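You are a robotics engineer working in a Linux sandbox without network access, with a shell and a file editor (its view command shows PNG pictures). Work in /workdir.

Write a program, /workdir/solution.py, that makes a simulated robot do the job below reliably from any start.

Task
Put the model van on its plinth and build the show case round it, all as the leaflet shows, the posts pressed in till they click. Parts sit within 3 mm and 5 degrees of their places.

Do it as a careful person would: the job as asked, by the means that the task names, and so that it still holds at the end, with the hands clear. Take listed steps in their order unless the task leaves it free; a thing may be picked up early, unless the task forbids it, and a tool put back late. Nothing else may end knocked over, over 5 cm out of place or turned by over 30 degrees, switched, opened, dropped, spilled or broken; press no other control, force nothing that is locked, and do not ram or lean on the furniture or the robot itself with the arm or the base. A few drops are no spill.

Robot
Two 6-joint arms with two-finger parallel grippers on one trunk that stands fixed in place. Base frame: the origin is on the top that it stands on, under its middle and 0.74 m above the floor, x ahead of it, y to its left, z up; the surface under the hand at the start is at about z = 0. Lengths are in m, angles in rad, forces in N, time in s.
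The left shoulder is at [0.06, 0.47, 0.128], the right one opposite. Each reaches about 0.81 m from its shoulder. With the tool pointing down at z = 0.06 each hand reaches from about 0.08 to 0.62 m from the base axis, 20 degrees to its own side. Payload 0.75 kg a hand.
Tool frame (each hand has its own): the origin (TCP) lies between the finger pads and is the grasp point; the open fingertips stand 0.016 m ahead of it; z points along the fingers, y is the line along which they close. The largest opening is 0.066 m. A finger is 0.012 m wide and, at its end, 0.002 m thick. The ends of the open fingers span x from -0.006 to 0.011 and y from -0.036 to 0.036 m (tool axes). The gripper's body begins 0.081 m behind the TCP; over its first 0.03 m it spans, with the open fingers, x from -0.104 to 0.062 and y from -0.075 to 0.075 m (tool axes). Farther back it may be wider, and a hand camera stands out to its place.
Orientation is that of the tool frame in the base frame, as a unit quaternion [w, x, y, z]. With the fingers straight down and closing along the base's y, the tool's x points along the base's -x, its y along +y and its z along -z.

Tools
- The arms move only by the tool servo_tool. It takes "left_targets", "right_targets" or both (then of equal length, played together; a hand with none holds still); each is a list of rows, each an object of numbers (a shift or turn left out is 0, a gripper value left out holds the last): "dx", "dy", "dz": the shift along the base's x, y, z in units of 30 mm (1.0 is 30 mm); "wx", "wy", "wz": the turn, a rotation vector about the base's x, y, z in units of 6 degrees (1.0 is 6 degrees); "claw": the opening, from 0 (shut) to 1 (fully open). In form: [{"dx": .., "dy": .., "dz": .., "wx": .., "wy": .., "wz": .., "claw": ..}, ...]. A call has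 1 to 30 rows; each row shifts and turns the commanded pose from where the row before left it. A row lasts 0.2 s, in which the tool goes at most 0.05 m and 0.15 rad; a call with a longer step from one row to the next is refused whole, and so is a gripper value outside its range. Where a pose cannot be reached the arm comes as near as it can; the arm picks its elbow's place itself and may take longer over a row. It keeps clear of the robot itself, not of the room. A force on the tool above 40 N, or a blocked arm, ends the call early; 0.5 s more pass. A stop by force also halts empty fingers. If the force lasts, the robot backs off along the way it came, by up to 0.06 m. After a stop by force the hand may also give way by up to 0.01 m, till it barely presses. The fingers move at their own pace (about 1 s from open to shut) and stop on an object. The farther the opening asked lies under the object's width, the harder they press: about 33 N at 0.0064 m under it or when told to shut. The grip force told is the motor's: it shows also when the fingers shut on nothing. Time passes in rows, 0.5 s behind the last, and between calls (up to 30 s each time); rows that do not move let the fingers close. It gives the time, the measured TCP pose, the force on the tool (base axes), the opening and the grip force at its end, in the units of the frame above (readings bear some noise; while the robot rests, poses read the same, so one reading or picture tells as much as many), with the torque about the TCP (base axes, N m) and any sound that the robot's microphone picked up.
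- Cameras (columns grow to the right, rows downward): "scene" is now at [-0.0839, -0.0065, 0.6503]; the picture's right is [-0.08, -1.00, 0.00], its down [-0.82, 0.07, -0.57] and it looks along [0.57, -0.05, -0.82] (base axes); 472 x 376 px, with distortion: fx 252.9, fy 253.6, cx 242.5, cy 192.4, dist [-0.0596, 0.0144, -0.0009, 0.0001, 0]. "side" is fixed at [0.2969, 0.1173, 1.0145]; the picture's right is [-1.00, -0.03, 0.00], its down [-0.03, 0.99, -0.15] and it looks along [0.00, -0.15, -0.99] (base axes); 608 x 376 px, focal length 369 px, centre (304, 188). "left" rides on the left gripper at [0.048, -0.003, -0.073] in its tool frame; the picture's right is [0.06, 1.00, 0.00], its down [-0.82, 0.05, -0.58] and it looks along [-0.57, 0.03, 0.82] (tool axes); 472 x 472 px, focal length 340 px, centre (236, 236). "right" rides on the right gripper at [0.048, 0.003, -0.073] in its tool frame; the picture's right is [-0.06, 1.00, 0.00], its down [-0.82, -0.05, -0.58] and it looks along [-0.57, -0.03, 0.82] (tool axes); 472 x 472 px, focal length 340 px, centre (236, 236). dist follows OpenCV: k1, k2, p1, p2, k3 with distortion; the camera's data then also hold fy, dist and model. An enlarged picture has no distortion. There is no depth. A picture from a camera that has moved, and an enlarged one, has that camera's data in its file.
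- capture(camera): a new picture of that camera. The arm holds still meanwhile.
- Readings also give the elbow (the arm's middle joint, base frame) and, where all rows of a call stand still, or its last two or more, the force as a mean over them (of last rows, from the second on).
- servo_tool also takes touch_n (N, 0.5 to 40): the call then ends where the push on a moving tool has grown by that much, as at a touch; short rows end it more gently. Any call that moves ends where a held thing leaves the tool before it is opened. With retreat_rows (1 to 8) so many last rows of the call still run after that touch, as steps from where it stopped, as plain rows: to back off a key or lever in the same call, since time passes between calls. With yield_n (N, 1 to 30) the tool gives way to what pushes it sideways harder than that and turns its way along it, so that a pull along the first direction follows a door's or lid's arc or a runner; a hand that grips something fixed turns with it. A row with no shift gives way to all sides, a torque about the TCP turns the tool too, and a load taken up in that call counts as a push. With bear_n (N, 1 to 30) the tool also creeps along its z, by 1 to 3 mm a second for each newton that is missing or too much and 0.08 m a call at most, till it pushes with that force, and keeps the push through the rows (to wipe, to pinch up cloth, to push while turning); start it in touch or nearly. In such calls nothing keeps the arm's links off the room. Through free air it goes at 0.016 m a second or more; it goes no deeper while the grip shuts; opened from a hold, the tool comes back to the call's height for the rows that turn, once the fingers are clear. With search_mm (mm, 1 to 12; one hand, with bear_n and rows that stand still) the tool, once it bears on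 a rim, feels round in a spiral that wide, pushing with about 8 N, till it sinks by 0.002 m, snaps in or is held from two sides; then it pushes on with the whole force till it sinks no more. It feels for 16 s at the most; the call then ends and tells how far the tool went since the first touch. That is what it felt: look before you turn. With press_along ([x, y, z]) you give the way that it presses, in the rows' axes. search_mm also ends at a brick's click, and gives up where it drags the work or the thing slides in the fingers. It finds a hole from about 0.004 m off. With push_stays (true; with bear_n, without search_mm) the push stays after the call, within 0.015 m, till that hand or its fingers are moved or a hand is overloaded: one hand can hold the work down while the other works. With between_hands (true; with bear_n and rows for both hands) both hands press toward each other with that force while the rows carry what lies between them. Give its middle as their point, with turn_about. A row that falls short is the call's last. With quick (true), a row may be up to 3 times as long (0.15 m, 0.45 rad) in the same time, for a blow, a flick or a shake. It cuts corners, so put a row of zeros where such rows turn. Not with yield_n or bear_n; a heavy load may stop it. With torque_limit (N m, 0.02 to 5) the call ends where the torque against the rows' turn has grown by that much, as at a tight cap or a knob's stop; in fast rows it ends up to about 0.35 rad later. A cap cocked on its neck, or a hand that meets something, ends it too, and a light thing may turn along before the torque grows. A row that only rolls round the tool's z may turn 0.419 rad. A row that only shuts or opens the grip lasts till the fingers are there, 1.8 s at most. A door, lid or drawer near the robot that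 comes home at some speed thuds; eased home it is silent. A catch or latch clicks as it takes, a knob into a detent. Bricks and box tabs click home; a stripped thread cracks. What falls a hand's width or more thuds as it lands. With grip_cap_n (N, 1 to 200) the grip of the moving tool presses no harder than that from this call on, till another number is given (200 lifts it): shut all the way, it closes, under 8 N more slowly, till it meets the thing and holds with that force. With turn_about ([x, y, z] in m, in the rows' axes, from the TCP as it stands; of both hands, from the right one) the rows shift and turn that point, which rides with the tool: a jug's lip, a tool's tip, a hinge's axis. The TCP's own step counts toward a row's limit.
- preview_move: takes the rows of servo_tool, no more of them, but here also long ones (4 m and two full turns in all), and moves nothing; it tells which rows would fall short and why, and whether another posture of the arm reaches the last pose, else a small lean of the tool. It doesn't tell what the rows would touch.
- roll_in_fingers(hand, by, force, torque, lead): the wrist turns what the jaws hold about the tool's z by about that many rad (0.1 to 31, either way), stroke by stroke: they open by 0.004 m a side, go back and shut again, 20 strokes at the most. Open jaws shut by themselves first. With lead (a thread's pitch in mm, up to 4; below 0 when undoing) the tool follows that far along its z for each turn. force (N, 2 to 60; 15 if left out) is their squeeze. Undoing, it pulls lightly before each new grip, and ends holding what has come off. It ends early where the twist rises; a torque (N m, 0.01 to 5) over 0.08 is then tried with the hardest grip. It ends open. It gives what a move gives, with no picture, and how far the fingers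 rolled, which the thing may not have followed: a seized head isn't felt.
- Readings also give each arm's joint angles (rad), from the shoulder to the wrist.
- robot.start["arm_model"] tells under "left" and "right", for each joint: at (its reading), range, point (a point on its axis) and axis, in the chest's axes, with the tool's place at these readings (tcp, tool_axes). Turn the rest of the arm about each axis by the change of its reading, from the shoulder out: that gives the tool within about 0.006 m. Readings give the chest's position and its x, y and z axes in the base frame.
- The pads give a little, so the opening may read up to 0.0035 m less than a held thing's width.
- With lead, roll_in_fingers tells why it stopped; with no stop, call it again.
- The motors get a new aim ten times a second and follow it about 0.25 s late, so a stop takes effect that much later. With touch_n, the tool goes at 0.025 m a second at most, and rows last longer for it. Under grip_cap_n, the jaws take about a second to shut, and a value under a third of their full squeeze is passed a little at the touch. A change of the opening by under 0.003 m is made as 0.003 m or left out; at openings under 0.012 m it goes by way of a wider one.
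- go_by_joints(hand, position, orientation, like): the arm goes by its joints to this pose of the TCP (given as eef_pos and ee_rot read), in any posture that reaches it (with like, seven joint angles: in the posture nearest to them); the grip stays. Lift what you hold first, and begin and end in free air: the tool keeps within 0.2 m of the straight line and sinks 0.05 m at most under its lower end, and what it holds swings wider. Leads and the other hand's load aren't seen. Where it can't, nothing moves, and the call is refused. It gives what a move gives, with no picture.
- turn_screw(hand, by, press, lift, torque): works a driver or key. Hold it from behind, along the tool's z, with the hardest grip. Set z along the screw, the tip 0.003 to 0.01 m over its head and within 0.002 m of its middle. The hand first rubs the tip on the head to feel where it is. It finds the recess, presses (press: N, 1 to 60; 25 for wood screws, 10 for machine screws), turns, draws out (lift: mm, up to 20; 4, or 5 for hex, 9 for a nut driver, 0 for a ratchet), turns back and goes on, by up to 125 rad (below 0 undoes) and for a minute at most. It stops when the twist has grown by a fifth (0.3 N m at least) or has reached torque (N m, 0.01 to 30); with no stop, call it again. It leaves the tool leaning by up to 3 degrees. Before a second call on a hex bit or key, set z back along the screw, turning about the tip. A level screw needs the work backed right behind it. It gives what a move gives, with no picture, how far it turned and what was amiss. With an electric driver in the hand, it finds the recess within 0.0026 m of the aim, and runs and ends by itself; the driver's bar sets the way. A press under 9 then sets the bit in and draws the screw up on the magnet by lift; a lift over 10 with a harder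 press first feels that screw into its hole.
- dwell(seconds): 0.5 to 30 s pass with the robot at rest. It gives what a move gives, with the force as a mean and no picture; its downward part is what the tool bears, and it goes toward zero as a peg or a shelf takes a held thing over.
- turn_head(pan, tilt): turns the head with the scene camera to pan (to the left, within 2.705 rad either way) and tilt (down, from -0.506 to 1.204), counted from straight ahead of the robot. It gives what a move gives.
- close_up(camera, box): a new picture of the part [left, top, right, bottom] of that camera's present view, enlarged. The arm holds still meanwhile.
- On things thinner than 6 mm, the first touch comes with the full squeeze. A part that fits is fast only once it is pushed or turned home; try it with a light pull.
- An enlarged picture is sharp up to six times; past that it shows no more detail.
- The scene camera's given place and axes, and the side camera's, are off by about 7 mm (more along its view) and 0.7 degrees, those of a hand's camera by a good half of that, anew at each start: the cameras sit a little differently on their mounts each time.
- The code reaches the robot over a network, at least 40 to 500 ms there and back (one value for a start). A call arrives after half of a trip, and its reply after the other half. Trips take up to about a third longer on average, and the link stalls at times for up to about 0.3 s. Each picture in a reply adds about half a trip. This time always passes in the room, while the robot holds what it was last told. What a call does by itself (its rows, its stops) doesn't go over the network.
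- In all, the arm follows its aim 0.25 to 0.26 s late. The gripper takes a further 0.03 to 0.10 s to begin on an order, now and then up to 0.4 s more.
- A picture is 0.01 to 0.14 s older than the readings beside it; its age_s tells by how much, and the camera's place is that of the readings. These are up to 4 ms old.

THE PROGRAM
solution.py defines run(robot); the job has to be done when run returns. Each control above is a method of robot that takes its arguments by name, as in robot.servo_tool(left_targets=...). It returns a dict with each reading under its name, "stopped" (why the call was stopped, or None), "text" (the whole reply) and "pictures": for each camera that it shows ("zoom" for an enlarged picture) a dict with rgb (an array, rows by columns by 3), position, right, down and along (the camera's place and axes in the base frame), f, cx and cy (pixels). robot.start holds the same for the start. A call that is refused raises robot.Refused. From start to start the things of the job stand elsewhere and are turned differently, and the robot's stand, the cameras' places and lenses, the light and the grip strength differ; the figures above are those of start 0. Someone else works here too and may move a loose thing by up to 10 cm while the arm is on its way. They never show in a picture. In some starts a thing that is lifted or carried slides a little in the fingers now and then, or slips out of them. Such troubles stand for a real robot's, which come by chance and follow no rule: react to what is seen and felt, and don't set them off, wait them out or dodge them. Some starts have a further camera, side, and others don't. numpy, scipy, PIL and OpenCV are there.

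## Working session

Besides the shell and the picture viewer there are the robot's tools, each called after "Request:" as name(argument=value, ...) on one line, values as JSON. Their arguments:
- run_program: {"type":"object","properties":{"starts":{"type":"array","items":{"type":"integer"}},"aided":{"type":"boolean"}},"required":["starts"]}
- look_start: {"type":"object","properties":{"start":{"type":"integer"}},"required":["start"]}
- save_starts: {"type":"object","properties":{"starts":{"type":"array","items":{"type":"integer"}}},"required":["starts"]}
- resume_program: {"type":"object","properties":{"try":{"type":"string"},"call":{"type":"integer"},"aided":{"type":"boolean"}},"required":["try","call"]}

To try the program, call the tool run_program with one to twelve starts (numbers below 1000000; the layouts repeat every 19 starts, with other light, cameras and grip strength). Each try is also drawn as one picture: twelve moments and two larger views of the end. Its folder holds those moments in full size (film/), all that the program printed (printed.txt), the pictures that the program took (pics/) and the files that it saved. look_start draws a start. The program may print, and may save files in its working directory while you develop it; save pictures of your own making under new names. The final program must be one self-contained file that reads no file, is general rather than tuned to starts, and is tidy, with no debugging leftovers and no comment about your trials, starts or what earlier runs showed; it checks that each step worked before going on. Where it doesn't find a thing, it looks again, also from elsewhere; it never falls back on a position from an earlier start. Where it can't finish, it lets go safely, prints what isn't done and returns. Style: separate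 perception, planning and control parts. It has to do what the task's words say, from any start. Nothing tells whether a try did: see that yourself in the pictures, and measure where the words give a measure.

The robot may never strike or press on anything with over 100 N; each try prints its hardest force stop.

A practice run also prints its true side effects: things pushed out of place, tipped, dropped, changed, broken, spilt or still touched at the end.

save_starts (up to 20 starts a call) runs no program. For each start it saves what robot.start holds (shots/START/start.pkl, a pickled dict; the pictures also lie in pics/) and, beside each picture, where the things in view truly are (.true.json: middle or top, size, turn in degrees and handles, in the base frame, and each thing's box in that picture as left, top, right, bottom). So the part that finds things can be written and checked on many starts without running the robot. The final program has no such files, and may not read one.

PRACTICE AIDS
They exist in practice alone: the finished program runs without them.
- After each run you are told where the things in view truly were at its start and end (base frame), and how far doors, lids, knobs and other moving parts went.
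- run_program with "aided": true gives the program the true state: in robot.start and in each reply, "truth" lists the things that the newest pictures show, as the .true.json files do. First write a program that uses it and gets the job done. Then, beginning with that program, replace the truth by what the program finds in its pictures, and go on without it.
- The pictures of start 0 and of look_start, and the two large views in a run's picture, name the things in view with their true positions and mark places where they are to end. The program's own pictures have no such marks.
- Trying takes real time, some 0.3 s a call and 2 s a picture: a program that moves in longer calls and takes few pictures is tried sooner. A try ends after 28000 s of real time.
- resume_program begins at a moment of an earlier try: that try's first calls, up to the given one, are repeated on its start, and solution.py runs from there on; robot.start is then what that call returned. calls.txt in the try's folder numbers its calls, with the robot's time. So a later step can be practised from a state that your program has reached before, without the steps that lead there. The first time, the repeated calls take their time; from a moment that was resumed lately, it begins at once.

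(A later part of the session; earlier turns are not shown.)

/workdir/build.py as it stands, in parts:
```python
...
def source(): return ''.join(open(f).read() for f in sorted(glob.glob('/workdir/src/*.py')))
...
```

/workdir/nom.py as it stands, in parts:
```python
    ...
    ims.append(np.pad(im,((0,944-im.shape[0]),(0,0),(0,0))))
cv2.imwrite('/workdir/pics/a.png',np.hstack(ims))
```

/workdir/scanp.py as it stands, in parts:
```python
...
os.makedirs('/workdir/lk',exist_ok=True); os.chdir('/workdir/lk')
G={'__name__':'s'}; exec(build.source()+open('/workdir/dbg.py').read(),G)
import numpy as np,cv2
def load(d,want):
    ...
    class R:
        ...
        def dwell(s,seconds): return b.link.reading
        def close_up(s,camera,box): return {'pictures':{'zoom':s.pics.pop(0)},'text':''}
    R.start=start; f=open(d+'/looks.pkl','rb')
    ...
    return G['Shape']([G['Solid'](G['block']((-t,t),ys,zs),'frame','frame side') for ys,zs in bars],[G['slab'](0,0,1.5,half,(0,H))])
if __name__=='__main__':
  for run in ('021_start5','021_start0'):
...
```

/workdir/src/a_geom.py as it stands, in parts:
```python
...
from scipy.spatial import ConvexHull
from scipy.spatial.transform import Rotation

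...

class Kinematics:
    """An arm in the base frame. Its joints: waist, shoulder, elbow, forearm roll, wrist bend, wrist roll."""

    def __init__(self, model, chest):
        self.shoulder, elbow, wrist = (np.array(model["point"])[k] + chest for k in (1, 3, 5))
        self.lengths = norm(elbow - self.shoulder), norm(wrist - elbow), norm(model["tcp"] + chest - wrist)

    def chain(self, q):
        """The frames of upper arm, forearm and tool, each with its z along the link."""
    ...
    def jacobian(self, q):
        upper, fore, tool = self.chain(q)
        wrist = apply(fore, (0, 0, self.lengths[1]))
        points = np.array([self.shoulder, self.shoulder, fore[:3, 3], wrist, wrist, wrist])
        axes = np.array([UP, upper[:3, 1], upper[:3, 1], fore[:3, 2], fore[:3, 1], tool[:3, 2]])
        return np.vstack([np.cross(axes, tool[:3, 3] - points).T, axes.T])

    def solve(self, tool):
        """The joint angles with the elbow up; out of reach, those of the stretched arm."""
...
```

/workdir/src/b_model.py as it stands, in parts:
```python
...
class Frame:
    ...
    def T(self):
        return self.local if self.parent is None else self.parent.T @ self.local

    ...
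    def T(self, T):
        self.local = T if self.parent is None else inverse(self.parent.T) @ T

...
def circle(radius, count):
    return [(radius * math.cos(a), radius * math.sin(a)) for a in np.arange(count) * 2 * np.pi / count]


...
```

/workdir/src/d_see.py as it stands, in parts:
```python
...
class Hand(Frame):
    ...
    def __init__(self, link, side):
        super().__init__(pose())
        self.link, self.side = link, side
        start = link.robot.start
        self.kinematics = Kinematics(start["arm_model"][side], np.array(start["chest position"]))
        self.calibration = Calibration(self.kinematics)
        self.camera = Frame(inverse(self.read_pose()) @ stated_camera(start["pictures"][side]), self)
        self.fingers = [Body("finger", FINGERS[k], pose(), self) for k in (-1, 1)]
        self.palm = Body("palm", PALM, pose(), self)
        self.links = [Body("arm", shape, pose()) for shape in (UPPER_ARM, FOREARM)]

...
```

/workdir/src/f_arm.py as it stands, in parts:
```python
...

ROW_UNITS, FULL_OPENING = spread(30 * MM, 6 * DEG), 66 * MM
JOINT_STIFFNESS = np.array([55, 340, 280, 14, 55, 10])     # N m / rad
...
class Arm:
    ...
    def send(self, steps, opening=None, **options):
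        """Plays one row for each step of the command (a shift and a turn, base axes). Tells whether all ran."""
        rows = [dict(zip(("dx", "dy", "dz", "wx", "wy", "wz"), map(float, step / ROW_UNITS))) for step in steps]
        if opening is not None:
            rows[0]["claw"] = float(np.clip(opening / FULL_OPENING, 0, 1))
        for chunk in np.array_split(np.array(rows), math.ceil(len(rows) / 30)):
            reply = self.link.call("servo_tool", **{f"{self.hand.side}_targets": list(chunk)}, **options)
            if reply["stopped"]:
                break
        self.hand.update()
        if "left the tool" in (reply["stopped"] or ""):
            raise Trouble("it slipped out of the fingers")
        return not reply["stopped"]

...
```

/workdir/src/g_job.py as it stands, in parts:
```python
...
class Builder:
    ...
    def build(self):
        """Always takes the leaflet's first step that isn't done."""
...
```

```bash
cd /workdir && awk '/^#69 /,/^#74 /' runs/021_start5/o.txt | sed -E 's/\[[.0-9 /]{30,}\]//' | cut -c1-175 | head -60
```

```text
#69 look t=591 True [1.00/352 1.00/74 1.00/426] r[0.3 0.3 0.1 0 -0.1 0] part[0.1 0.1 0 -0.1 0.1 0.1]
 c620 r n1 cmd[1.7 -0.6 -8.2 -0.3 -0.4 -0.1] did[3.5 -0.1 -5 -0.3 -0.9 0.1] F[2 -1 5] op19.9 
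 c621 r n1 cmd[-1.1 -0.4 -8.1 -0.1 0.3 -0.1] did[-1.2 -0.3 -8 -0.1 0.2 0.1] F[1 -2 6] op19.9 
 c622 r n1 cmd[-0.1 -0.2 -7.4 0 0.2 -0.2] did[0.6 0.8 -6.6 -0.1 0.3 -0.1] F[2 1 4] op19.9 
 c623 r n1 cmd[-0.6 -0.8 -5.2 0 -0.1 -0.1] did[-1.5 0.3 -4.9 0.3 0 0.3] F[2 -1 6] op19.9 
 c624 r n1 cmd[0.5 -1 -3.5 -0.2 -0.1 -0.3] did[0.5 -0.6 -3.9 -0.2 -0.1 -0.6] F[3 0 4] op19.9 
 c625 r n1 cmd[0.1 -0.5 -2.2 0 0 0.2] did[0.3 -0.3 -1 0 -0.1 0.1] F[2 1 4] op19.9 
 c626 r n1 cmd[-0.1 -0.2 -2 0 0.1 0.1] did[-0.5 -0.6 -2 -0.1 0 0.3] F[2 0 5] op19.9 
 c627 r n1 cmd[0.3 0.2 -2 0.1 0.1 -0.1] did[0.3 -0.3 -2.6 0 0 0] F[1 0 6] op19.9 
 c628 r n1 cmd[0.1 0.4 -2 0.1 0.1 -0.1] did[0.1 0.8 -2.7 0.2 0.6 -0.2] F[0 1 5] op19.9 
 c629 r n2 cmd[0 0 0 0 0 0] did[-0.2 -0.3 -0.5 -0.1 0.1 0.1] F[-1 2 2] op1.8 
 c630 r n3 cmd[-0.3 0.4 28.5 0.2 0 0.2] did[-5 -1.4 21.3 -0.2 1.2 -0.5] F[0 0 -8] op1.8 
 c631 r n1 cmd[5 1.3 0 0.2 -1.2 0.5] did[4.3 0.7 2.5 0.3 -1.5 0.9] F[-8 -2 0] op1.8 
 c633 r n51 cmd[54.3 379.1 66.4 -53.8 -93.5 254] did[60.9 383.1 69.6 -2.5 -1.6 -90.6] F[-7 -26 -6] op1.8 off[4.2 -2.2 74.4 -2.4 0.4 -0.3]
#70 look t=614 True  r[2.3 -1 0.8 -0.1 -0.1 -0.3] pl[-0.2 0 0] part[0.4 0.5 -0.1 -0.5 0.4 -0.3] off[6.7 -3.4 75.8 -3 -0.1 -0.5]
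 c638 r n1 cmd[-5.4 0.3 -3.1 2.4 0 0.2] did[-2 1.7 -13.6 1.3 -0.4 0.3] F[10 28 4] op1.8 off[5 -0.6 62.2 -1.7 -0.4 -0.3]
#71 look t=620 True  r[-2.4 2 -4 -0.2 0.1 0.2] pl[-3 1.1 0.6] part[5.2 -1.2 -3.2 1.1 0 1] off[8.1 1.3 64.2 -0.3 -0.4 -0.5]
 c643 r n1 cmd[-6.3 -1.4 -4.1 0.3 0.3 0.4] did[-5.1 -1.4 -3.6 0.5 0.6 0.1] F[9 27 3] op1.8 off[2.5 0.3 60.5 0.2 0.2 -0.4]
 c644 r n1 cmd[-2.1 -0.2 -2.9 -0.1 -0.2 0.3] did[-0.2 -0.4 -1.2 0.2 -0.4 0.1] F[9 26 3] op1.8 off[2.5 0 59.3 0.4 -0.1 -0.3]
 c645 r n1 cmd[-1.9 0.2 -2.5 -0.3 0.1 0.3] did[-0.1 0.1 -2 0.1 -0.3 0.2] F[10 28 3] op1.8 off[2.6 0.2 57.4 0.5 -0.4 -0.2]
 c646 r n1 cmd[-1.8 0.1 -2 -0.4 0.3 0.1] did[-1 -0.8 -0.1 -0.2 0.3 -0.1] F[4 6 -3] op1.8 off[1.4 -0.8 57.3 0.2 -0.1 -0.2]
 c647 r n1 cmd[-1 0.8 -2 -0.2 0.1 0.2] did[-1.3 0.2 -0.3 -0.2 0.1 0.3] F[1 -2 -4] op1.8 off[0 -0.8 56.9 0 0 0.1]
 c648 r n1 cmd[0 0.6 -2 0 0 0] did[-0.3 0 0 -0.1 0.1 0] F[-1 -12 -4] op1.8 off[-0.3 -0.9 56.9 -0.1 0.1 0]
 c649 r n1 cmd[0.2 0.6 -2 0.1 -0.1 0] did[0 0.1 0 0 0 0] F[1 -2 0] op1.8 off[-0.3 -0.8 56.9 -0.1 0.1 0]
 c650 r n1 cmd[0.2 0.5 -2 0.1 -0.1 0] did[0 0.1 0 0 0 0] F[-1 -11 -1] op1.8 off[-0.3 -0.7 56.9 -0.1 0.1 0]
 c651 r n1 cmd[0.2 0.5 -2 0.1 -0.1 0] did[0.1 0.4 -0.2 0.1 0 0] F[-1 -7 1] op1.8 off[-0.2 -0.2 56.7 0 0.1 0]
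 c652 r n1 cmd[0.2 0.1 -2 0 -0.1 0] did[-0.1 0.7 -0.8 0.1 0 0] F[0 -8 2] op1.8 off[-0.4 0.6 55.9 0.1 0.1 0.1]
 c653 r n1 cmd[0.2 -0.4 -2 -0.1 -0.1 -0.1] did[0.1 0.3 -1.1 0.1 -0.1 0.1] F[2 2 6] op1.8 off[-0.2 1 54.8 0.2 0 0.1]
 c654 r n1 cmd[0.2 -0.7 -2 -0.2 0 -0.1] did[0.3 -0.2 -4 0 0 0] F[3 7 5] op1.8 off[0.1 0.8 50.8 0.2 0 0.2]
#72 look t=633 True  r[1 0 3.4 0.4 -0.2 -0.5] pl[-3 1.1 0.6] part[-4.1 2.2 2.1 -1.8 -0.6 -1.7] off[-0.7 -1.2 49.8 -1.8 0.3 -0.1]
 c659 r n1 cmd[0.3 -0.6 -8 1.1 -0.2 -0.1] did[-0.4 -0.3 -14.9 0.2 0 -0.1] F[6 16 3] op1.8 off[-1.1 -1.3 34.9 -1.6 0.3 -0.1]
 c660 r n1 cmd[0.6 -0.4 -8 1 -0.2 0] did[0.2 -0.2 -10.6 0.4 0 0.3] F[5 18 2] op1.8 off[-0.9 -1.1 24.2 -1.2 0.3 0.1]
 c661 r n1 cmd[0.5 -0.2 -7.8 0.7 -0.2 -0.2] did[-0.1 -0.4 -11.2 0.6 -0.2 -0.1] F[7 20 -0] op1.8 off[-0.8 -1 13 -0.6 0.1 0]
 c662 r n1 cmd[0.5 0.2 -4.1 0.4 -0.1 -0.1] did[0.1 0 -3.7 0.3 -0.2 0] F[6 18 0] op1.8 off[-0.4 -0.8 9.3 -0.4 -0.2 0]
 c663 r n1 cmd[0.4 0.2 -2.8 0.2 0.1 -0.1] did[0 -0.1 -1.4 0.1 0.1 0.2] F[6 17 1] op1.8 off[-0.5 -0.8 7.9 -0.3 0 0.2]
 c664 r n1 cmd[0.4 0.2 -2.4 0.2 0 -0.1] did[0 -0.1 0 0.1 0 0] F[4 12 2] op1.8 off[-0.6 -0.8 7.9 -0.2 0 0.3]
 c665 r n1 cmd[0.4 0.3 -2.4 0.1 0 -0.2] did[0.1 -0.1 -4.8 0.3 0.1 -0.2] F[6 16 2] op1.8 off[-0.6 -0.6 3 0.1 0.1 0]
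 c666 r n1 cmd[0.3 0.4 -2 -0.1 -0.1 0] did[0.1 0.1 -0.1 0.1 0 0] F[2 8 1] op1.8 off[-0.5 -0.4 2.9 0.2 0.1 0.1]
 c667 r n1 cmd[0.3 0.3 -2 -0.1 0 -0.1] did[-0.1 -0.1 0.3 0 -0.3 0] F[-2 -12 -1] op1.8 off[-0.4 -0.4 3.3 0.2 -0.2 0.1]
 c668 r n1 cmd[0.3 0.4 -2 -0.1 0.1 0] did[0.1 0 0 0 0 0] F[-2 -15 -1] op1.8 off[-0.3 -0.4 3.3 0.2 -0.2 0.1]
 c669 r n1 cmd[0.3 0.4 -2 -0.1 0.1 0] did[0 0.1 0 -0.1 0 -0.2] F[-7 -23 -1] op1.8 off[-0.3 -0.4 3.3 0.2 -0.2 -0.1]
 c670 r n1 cmd[0.3 0.3 -2 -0.1 0.1 0] did[-0.1 0 -0.8 0 0.1 0] F[-7 -20 1] op1.8 off[-0.5 -0.4 2.5 0.2 0 -0.1]
 c671 r n1 cmd[0.3 0.3 -2 -0.1 0 0] did[0.1 0.1 -0.7 -0.1 0 0] F[-4 -16 3] op1.8 off[-0.4 -0.4 1.8 0.1 0 -0.1]
 c672 r n1 cmd[0.3 0.2 -2 0 0 0.1] did[0.1 0.5 -0.1 0.1 0 0] F[-7 -23 5] op1.8 off[-0.3 0.2 1.6 0.2 0 -0.1]
 c673 r n1 cmd[0.2 -0.1 -2 -0.1 0 0] did[0.3 0.4 -0.1 -0.2 0 -0.2] F[-9 -26 7] op1.8 off[0 0.4 1.6 0 0 -0.3]
 c674 r n1 cmd[0 -0.3 -2 0 0 0.1] did[1 1.4 -0.2 0.4 -0.3 0.3] F[-1 1 12] op2.1 off[1.3 2.2 1.4 0.4 -0.3 0]
 c675 r n2 cmd[-0.6 0.6 16.3 1 -0.6 -0.2] did[0 -0.2 0 -0.1 0 0] F[0 -5 -3] op1.8 off[1.3 1.9 1.4 0.3 -0.3 0]
#73 look t=650 True  r[1.4 -1.3 0.3 -0.1 0.1 0.3] pl[-1.7 1.5 0.6] part[-0.7 -2.3 0.8 1.4 0.9 1.3] off[1.2 2.4 0.8 2.1 -1 -0.2]
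 c680 r n2 cmd[0 0 0 0 0 0] did[-4.5 3 0.6 0.7 -0.1 -0.1] F[0 1 -1] op19.9 off[1.2 2.4 0.8 2.1 -1 -0.2]
 c681 r n4 cmd[-0.3 0.8 39.9 0 0.1 0.3] did[0.7 -0.4 28.5 -1 0 0] F[1 0 -7] op19.9 off[1.2 2.4 0.8 2.1 -1 -0.2]
 c682 r n2 cmd[-0.7 0.6 11.5 1 0 0] did[-1.5 2.1 10.4 0.6 0.3 0.5] F[1 4 -7] op19.9 off[1.2 2.4 0.8 2.1 -1 -0.2]
#74 look t=658 True  r[-0.4 0 0 0.1 0.1 0] pl[-1.7 1.5 0.6] part[-0.4 -2.3 -1 -2.9 1.2 0.1] off[0.8 0.1 -0.2 -0.8 0.2 0]
```

```bash
cd /workdir && sed -n '/^class Kinematics/,$p' src/a_geom.py && cat > fr.py <<'EOF'
import sys,os,pickle,build,numpy as np
G={'__name__':'s'}; exec(build.source(),G)
np.set_printoptions(suppress=True,precision=2,linewidth=200)
def moves(d):
    f=open(f'/workdir/runs/{d}/rec.pkl','rb'); start=pickle.load(f)
    K={s:G['Kinematics'](start['arm_model'][s],np.array(start['chest position'])) for s in('left','right')}
    def rd(r,s):
        w,x,y,z=r[f'{s}_ee_rot']; T=G['pose'](r[f'{s}_eef_pos'],G['Rotation'].from_quat([x,y,z,w]).as_matrix()); q=K[s].solve(T)
        return T,q,-K[s].jacobian(q).T@np.r_[r[f'{s}_wrist_force'],r[f'{s}_torque']]
    cmd={s:rd(start,s)[0] for s in K}; last=start; n=0; out=[]
    while True:
        try: name,a,r=pickle.load(f)
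        except EOFError: break
        n+=1
        if name=='close_up': continue
        if name=='servo_tool':
            for s in K:
                if f'{s}_targets' in a:
                    c0=K[s].solve(cmd[s])
                    for row in a[f'{s}_targets']: cmd[s]=G['nudged'](cmd[s],np.array([row[k] for k in('dx','dy','dz','wx','wy','wz')])*G['ROW_UNITS'])
                    T0,q0,t0=rd(last,s); T1,q1,t1=rd(r,s)
                    out.append(dict(n=n,s=s,rows=len(a[f'{s}_targets']),c0=c0,c1=K[s].solve(cmd[s]),q0=q0,q1=q1,t0=t0,t1=t1,stop=r['stopped'],J=K[s].jacobian(q1),op=r[f'{s}_opening'],claw='claw' in a[f'{s}_targets'][0]))
                    if r['stopped']: cmd[s]=T1
        last=r
    return out
if __name__=='__main__':
    import matplotlib; matplotlib.use('Agg'); import matplotlib.pyplot as P
    fig,ax=P.subplots(3,6,figsize=(19,10))
    for i,(d,s) in enumerate((('021_start5','right'),('021_start5','left'),('021_start8','right'))):
        M=[m for m in moves(d) if m['s']==s]
        dq=np.array([m['q1']-m['q0'] for m in M]); t=np.array([m['t1'] for m in M]); q=np.array([m['q1'] for m in M])
        for j in range(6):
            ax[i,j].scatter(np.arcsinh(dq[:,j]/0.002),t[:,j],s=5,c=q[:,1]); ax[i,j].grid()
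    P.tight_layout(); P.savefig('pics/a.png',dpi=90)
EOF
python fr.py
```

```text
class Kinematics:
    """An arm in the base frame. Its joints: waist, shoulder, elbow, forearm roll, wrist bend, wrist roll."""

    def __init__(self, model, chest):
        self.shoulder, elbow, wrist = (np.array(model["point"])[k] + chest for k in (1, 3, 5))
        self.lengths = norm(elbow - self.shoulder), norm(wrist - elbow), norm(model["tcp"] + chest - wrist)

    def chain(self, q):
        """The frames of upper arm, forearm and tool, each with its z along the link."""
        upper = pose(self.shoulder, about_z(q[0]) @ about_y(q[1]))
        fore = upper @ pose((0, 0, self.lengths[0]), about_y(q[2]) @ about_z(q[3]))
        wrist = fore @ pose((0, 0, self.lengths[1]), about_y(q[4]) @ about_z(q[5]))
        return upper, fore, wrist @ pose((0, 0, self.lengths[2]))

    def forward(self, q):
        return self.chain(q)[2]

    def jacobian(self, q):
        upper, fore, tool = self.chain(q)
        wrist = apply(fore, (0, 0, self.lengths[1]))
        points = np.array([self.shoulder, self.shoulder, fore[:3, 3], wrist, wrist, wrist])
        axes = np.array([UP, upper[:3, 1], upper[:3, 1], fore[:3, 2], fore[:3, 1], tool[:3, 2]])
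        return np.vstack([np.cross(axes, tool[:3, 3] - points).T, axes.T])

    def solve(self, tool):
        """The joint angles with the elbow up; out of reach, those of the stretched arm."""
        upper, fore, hand = self.lengths
        x, y, z = tool[:3, 3] - hand * tool[:3, 2] - self.shoulder
        elbow = math.acos(max(-1, min(1, (x * x + y * y + z * z - upper ** 2 - fore ** 2) / (2 * upper * fore))))
        shoulder = math.atan2(math.hypot(x, y), z) - math.atan2(fore * math.sin(elbow), upper + fore * math.cos(elbow))
        waist = math.atan2(y, x)
        rest = (about_z(waist) @ about_y(shoulder + elbow)).T @ tool[:3, :3]
        return np.array([waist, shoulder, elbow, math.atan2(rest[1, 2], rest[0, 2]),
                         math.acos(max(-1, min(1, rest[2, 2]))), math.atan2(rest[2, 1], -rest[2, 0])])Traceback (most recent call last):
  File "/workdir/fr.py", line 27, in <module>
    import matplotlib; matplotlib.use('Agg'); import matplotlib.pyplot as P
    ^^^^^^^^^^^^^^^^^
ModuleNotFoundError: No module named 'matplotlib'
```

View /workdir/pics/a.png

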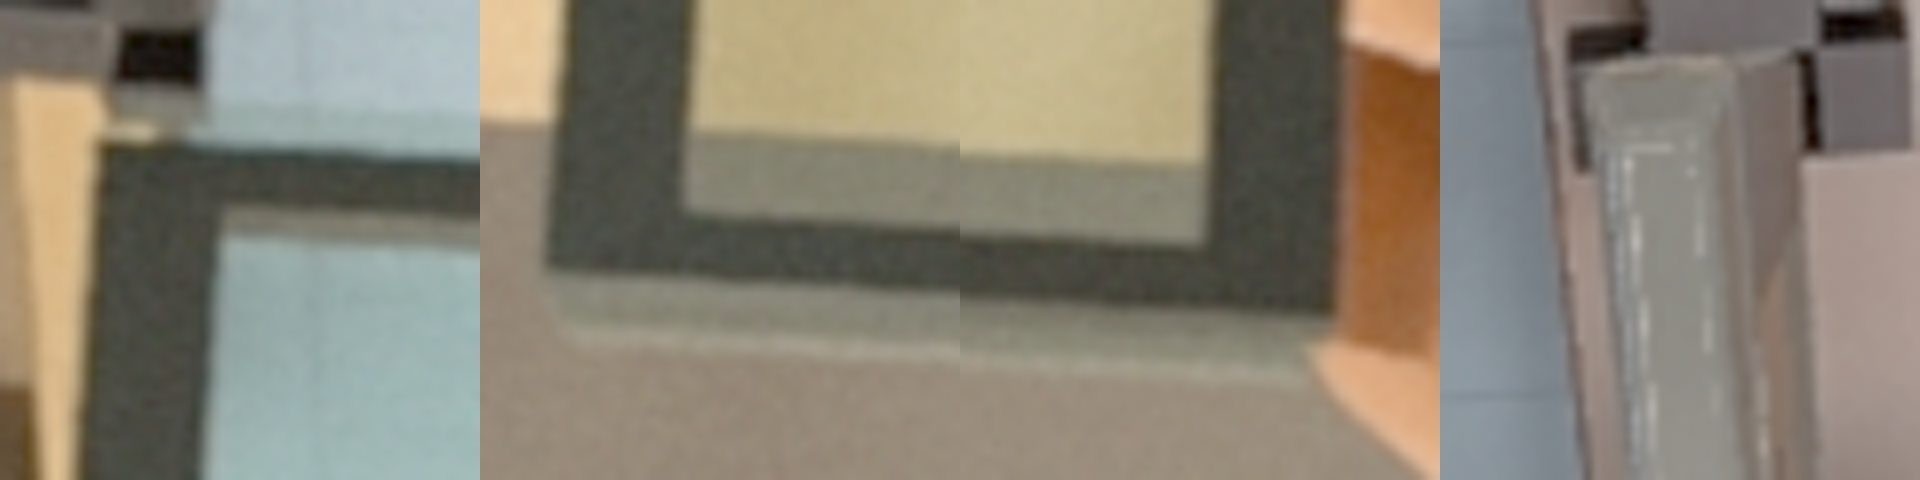

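```bash
cd /workdir && cat > plot.py <<'EOF'
import cv2,numpy as np
def panel(x,y,c=None,W=300,H=260,title='',xr=None,yr=None):
    im=np.full((H,W,3),255,np.uint8); x=np.asarray(x,float); y=np.asarray(y,float)
    x0,x1=xr or np.percentile(x,[0,100]); y0,y1=yr or np.percentile(y,[0.3,99.7])
    X=lambda v:(10+(v-x0)/(x1-x0+1e-12)*(W-20)).astype(int); Y=lambda v:(H-10-(v-y0)/(y1-y0+1e-12)*(H-35)).astype(int)
    z=np.zeros(1); cv2.line(im,(int(X(z)[0]),20),(int(X(z)[0]),H),(200,200,200)); cv2.line(im,(0,int(Y(z)[0])),(W,int(Y(z)[0])),(200,200,200))
    col=np.zeros((len(x),3)) if c is None else cv2.applyColorMap(np.uint8(255*(c-np.min(c))/(np.ptp(c)+1e-12))[:,None],cv2.COLORMAP_TURBO)[:,0]
    for a,b,k in zip(X(x),Y(y),col): cv2.circle(im,(int(a),int(b)),2,tuple(map(int,k)),-1)
    cv2.putText(im,'%s x%.3g..%.3g y%.3g..%.3g'%(title,x0,x1,y0,y1),(2,14),0,0.42,(0,0,0)); cv2.rectangle(im,(0,0),(W-1,H-1),(0,0,0)); return im
def grid(rows,name='pics/a.png'): cv2.imwrite('/workdir/'+name,np.vstack([np.hstack(r) for r in rows]))
EOF
python - <<'EOF'
from fr import *
from plot import *
rows=[]
for i,(d,s) in enumerate((('021_start5','right'),('021_start5','left'),('021_start8','right'))):
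    M=[m for m in moves(d) if m['s']==s]
    dq=np.array([m['q1']-m['q0'] for m in M]); t=np.array([m['t1'] for m in M]); q=np.array([m['q1'] for m in M])
    rows.append([panel(np.arcsinh(dq[:,j]/0.002),t[:,j],q[:,1],title=f'j{j}') for j in range(6)])
grid(rows)
EOF
```

```text
(no output)
```

View /workdir/pics/a.png

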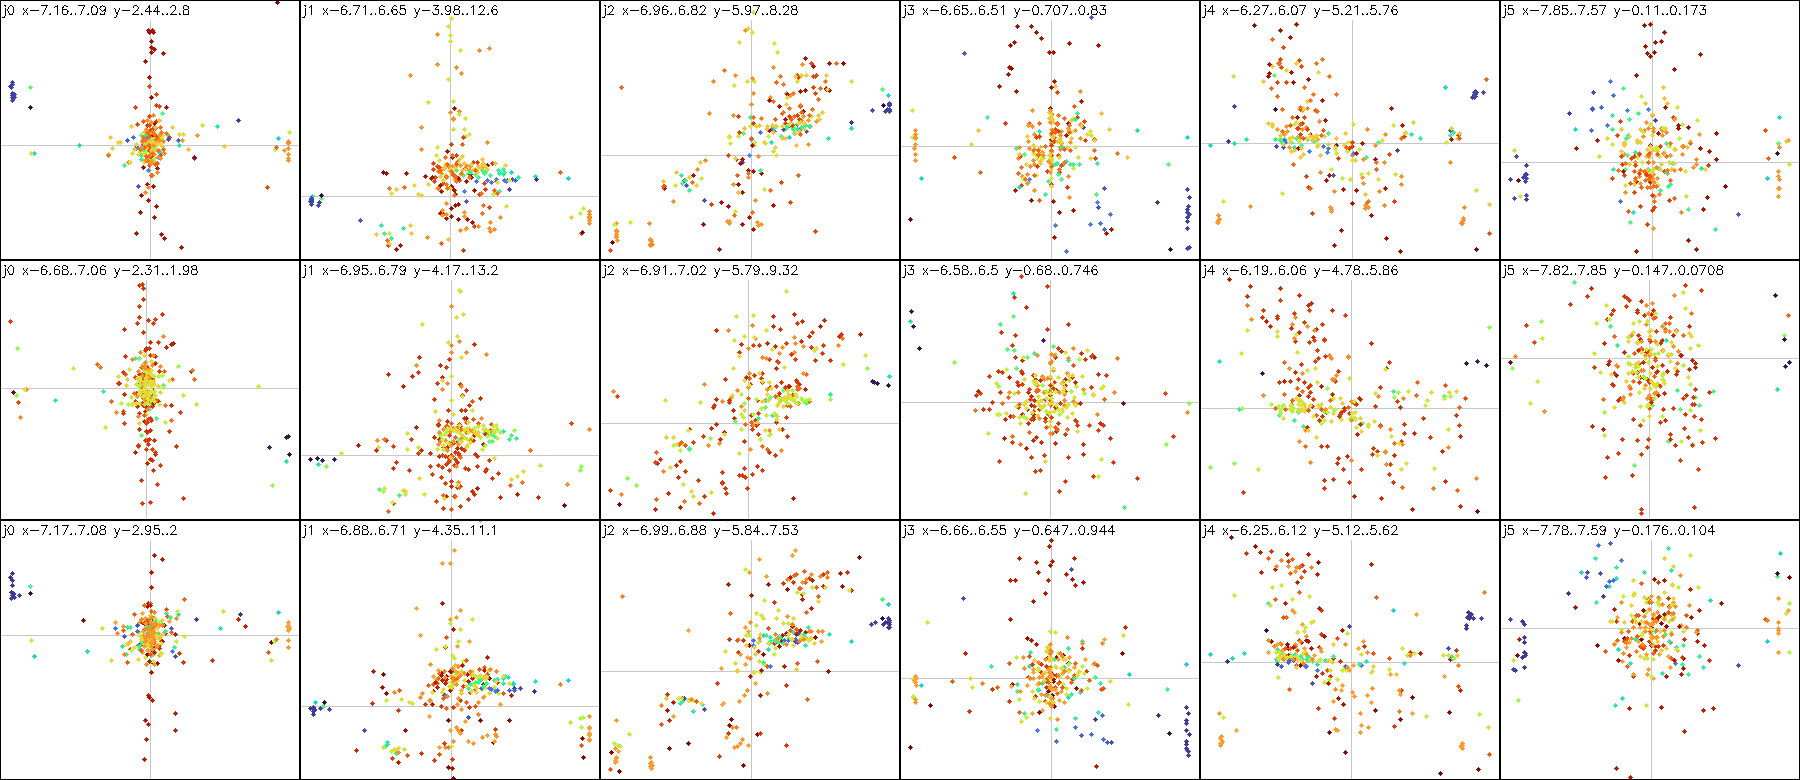

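```bash
cd /workdir && python - <<'EOF'
from fr import *
from plot import *
rows=[]
for i,(d,s) in enumerate((('021_start5','right'),('021_start5','left'),('021_start8','right'))):
    M=[m for m in moves(d) if m['s']==s and m['op']>0.001]
    dq=np.array([m['q1']-m['q0'] for m in M]); t=np.array([m['c1']-m['q1'] for m in M]); q=np.array([m['q1'] for m in M])
    rows.append([panel(np.arcsinh(dq[:,j]/0.002),t[:,j]*1e3,q[:,1],title=f'j{j}') for j in range(6)])
grid(rows)
EOF
```

```text
(no output)
```

View /workdir/pics/a.png

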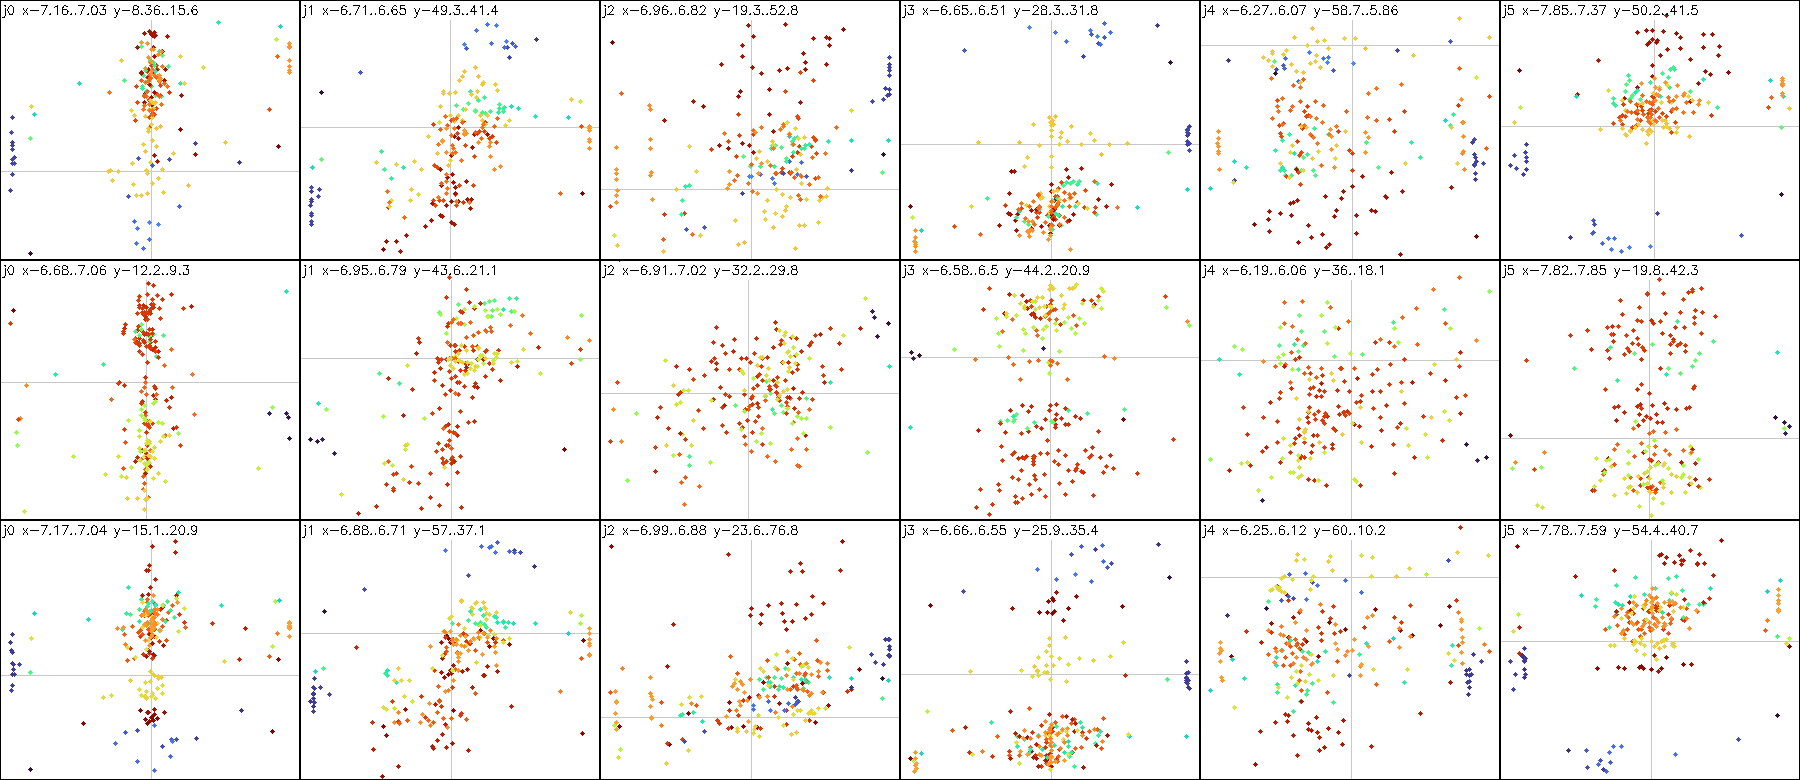

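```bash
cd /workdir && python - <<'EOF'
from fr import *
np.set_printoptions(precision=0)
M=[m for m in moves('021_start5') if 620<=m['n']<=668]
for m in M: print(m['n'],'dc',(m['c1']-m['c0'])*1e3,'dq',(m['q1']-m['q0'])*1e3,'e',(m['c1']-m['q1'])*1e3, '%.2f'%m['q1'][2])
EOF
```

```text
620 dc [  1.  21.  11.  12. -30. -31.] dq [  2.  15.   5.   9. -28. -26.] e [  1.  32.   5.  27.  -7. -40.] 2.27
621 dc [ -0.  21.  14.  13. -20. -25.] dq [  0.  19.  15.  12. -21. -27.] e [  1.  34.   4.  28.  -6. -38.] 2.29
622 dc [ -1.  21.  11.  16. -20. -26.] dq [  4.  22.   6.  12. -19. -17.] e [ -4.  33.   9.  32.  -7. -48.] 2.30
623 dc [ -4.  13.  11.  13. -14. -25.] dq [ -2.  13.  12.  16. -10. -30.] e [ -5.  32.   9.  30. -10. -43.] 2.31
624 dc [ -2.   8.   6.   6. -13. -11.] dq [ -0.   7.   9.  10. -19.  -9.] e [ -7.  34.   5.  26.  -4. -46.] 2.32
625 dc [ -2.   8.   1.   2.  -3. -11.] dq [-1.  3.  1.  1. -3. -6.] e [ -8.  39.   5.  27.  -4. -51.] 2.32
626 dc [-1.  8.  1.  3. -2. -9.] dq [ -2.   6.   2.   0.  -2. -10.] e [ -8.  42.   3.  30.  -4. -50.] 2.32
627 dc [ 0.  8.  1.  7. -5. -8.] dq [ -1.   9.   3.   6.  -7. -12.] e [ -6.  41.   2.  30.  -2. -46.] 2.32
628 dc [ 1.  8.  2.  7. -6. -7.] dq [ 1. 14.  0.  8. -3. -4.] e [ -6.  35.   4.  29.  -5. -49.] 2.32
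629 dc [0. 0. 0. 0. 0. 0.] dq [-0.  1. -0. -2.  0. -0.] e [ -5.  33.   4.  31.  -5. -49.] 2.32
630 dc [ -0. -85. -41. -66.  82. 116.] dq [ -3. -74. -24. -59.  76. 112.] e [ -3.  22. -13.  25.   1. -44.] 2.30
631 dc [  3.  11.  -9.  11. -10. -26.] dq [ -1.   2. -10.   6.  -2. -27.] e [  1.  32. -12.  29.  -7. -43.] 2.29
632 dc [  574.   476.  -858.  -735.   238. -1408.] dq [  562.   498.  -855.  -686.   240. -1459.] e [ 14.  10. -15. -20.  -9.   8.] 1.43
633 dc [  619.   502.  -881.  -768.   194. -1557.] dq [  630.   539.  -943.  -771.   240. -1572.] e [  3. -27.  47. -17. -55.  23.] 0.49
638 dc [  6. -48. 100.   3. -73.  55.] dq [  4. -24.  93.  -6. -74.  55.] e [  4. -49.  51.  -7. -51.  22.] 0.59
643 dc [  8. -22.  52.   2. -26.  21.] dq [  4. -22.  47.   9. -23.  21.] e [  8. -46.  49. -15. -48.  21.] 0.64
644 dc [  4.  -6.  21.  -5. -12.   7.] dq [  2.  -8.  21.  -7. -15.  11.] e [ 11. -43.  48. -13. -45.  18.] 0.66
645 dc [ 3.  1.  6.  0. -2. -0.] dq [  1.  -3.  14.  -5. -12.   7.] e [ 13. -40.  41.  -7. -36.  10.] 0.68
646 dc [ 2.  3. -1.  4.  4. -4.] dq [ 0. -1.  0.  4.  5. -2.] e [ 14. -36.  39.  -7. -37.   9.] 0.68
647 dc [ 2.  4. -1.  1. -0. -2.] dq [ 2. -0.  1.  2.  1. -5.] e [ 14. -31.  37.  -7. -38.  12.] 0.68
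648 dc [ 0.  4. -1. -0. -2.  3.] dq [ 0.  2. -4.  2.  4. -2.] e [ 14. -29.  40.  -9. -43.  16.] 0.67
649 dc [ 0.  3.  2. -2. -5.  4.] dq [ 0.  1. -1.  0.  0. -0.] e [ 15. -26.  43. -11. -49.  21.] 0.67
650 dc [ 0.  3.  2. -2. -5.  4.] dq [ 0.  1. -1.  0.  0. -0.] e [ 15. -24.  46. -13. -54.  25.] 0.67
651 dc [ 0.  2.  3. -2. -5.  4.] dq [-0.  0.  0.  0. -2.  1.] e [ 15. -22.  49. -15. -57.  29.] 0.67
652 dc [ 0.  2.  3. -2. -4.  4.] dq [ 0.  2. -0.  0. -3.  2.] e [ 15. -22.  53. -17. -58.  32.] 0.67
653 dc [-0.  1.  5. -3. -3.  4.] dq [ 0. -0.  5. -2. -6.  4.] e [ 14. -20.  53. -18. -55.  32.] 0.68
654 dc [-0.  2.  4. -1. -1.  3.] dq [ -1.   0.  13.  -2. -11.   7.] e [ 15. -19.  43. -17. -44.  27.] 0.69
659 dc [ -1. -11.  49.  -8. -46.  35.] dq [  0.   2.  46.  -7. -40.  33.] e [ 13. -32.  46. -19. -50.  29.] 0.74
660 dc [ -2.  -7.  42.  -9. -42.  32.] dq [ -2.  -2.  40.  -5. -39.  23.] e [ 13. -38.  49. -23. -53.  38.] 0.78
661 dc [ -1.  -1.  31. -10. -32.  29.] dq [  0.   0.  39. -12. -38.  34.] e [ 12. -39.  40. -22. -48.  33.] 0.82
662 dc [ -1.   1.  13.  -4. -16.  14.] dq [  1.   0.  14.  -8. -15.  14.] e [ 11. -38.  39. -18. -49.  33.] 0.83
663 dc [-1.  2.  6.  0. -9.  7.] dq [-1. -1.  6.  2. -7. -0.] e [ 10. -35.  39. -20. -52.  39.] 0.84
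664 dc [-1.  3.  3. -1. -6.  7.] dq [-0. -2.  4. -0. -3.  1.] e [ 10. -31.  38. -22. -54.  45.] 0.84
665 dc [-0.  4.  1. -1. -4.  6.] dq [ -1.   2.  11.  -1. -13.  14.] e [ 11. -29.  28. -22. -45.  38.] 0.85
666 dc [ 0.  5. -2. -2. -1.  2.] dq [-0. -1.  2. -0. -3.  1.] e [ 11. -23.  24. -24. -43.  39.] 0.85
667 dc [ 0.  5. -3. -2.  0.  2.] dq [ 1. -1.  3. -5. -1.  4.] e [ 10. -17.  19. -20. -42.  37.] 0.85
668 dc [-1.  6. -5.  2.  1. -1.] dq [-0.  0. -0.  0. -0. -0.] e [  9. -11.  14. -19. -41.  36.] 0.85
```

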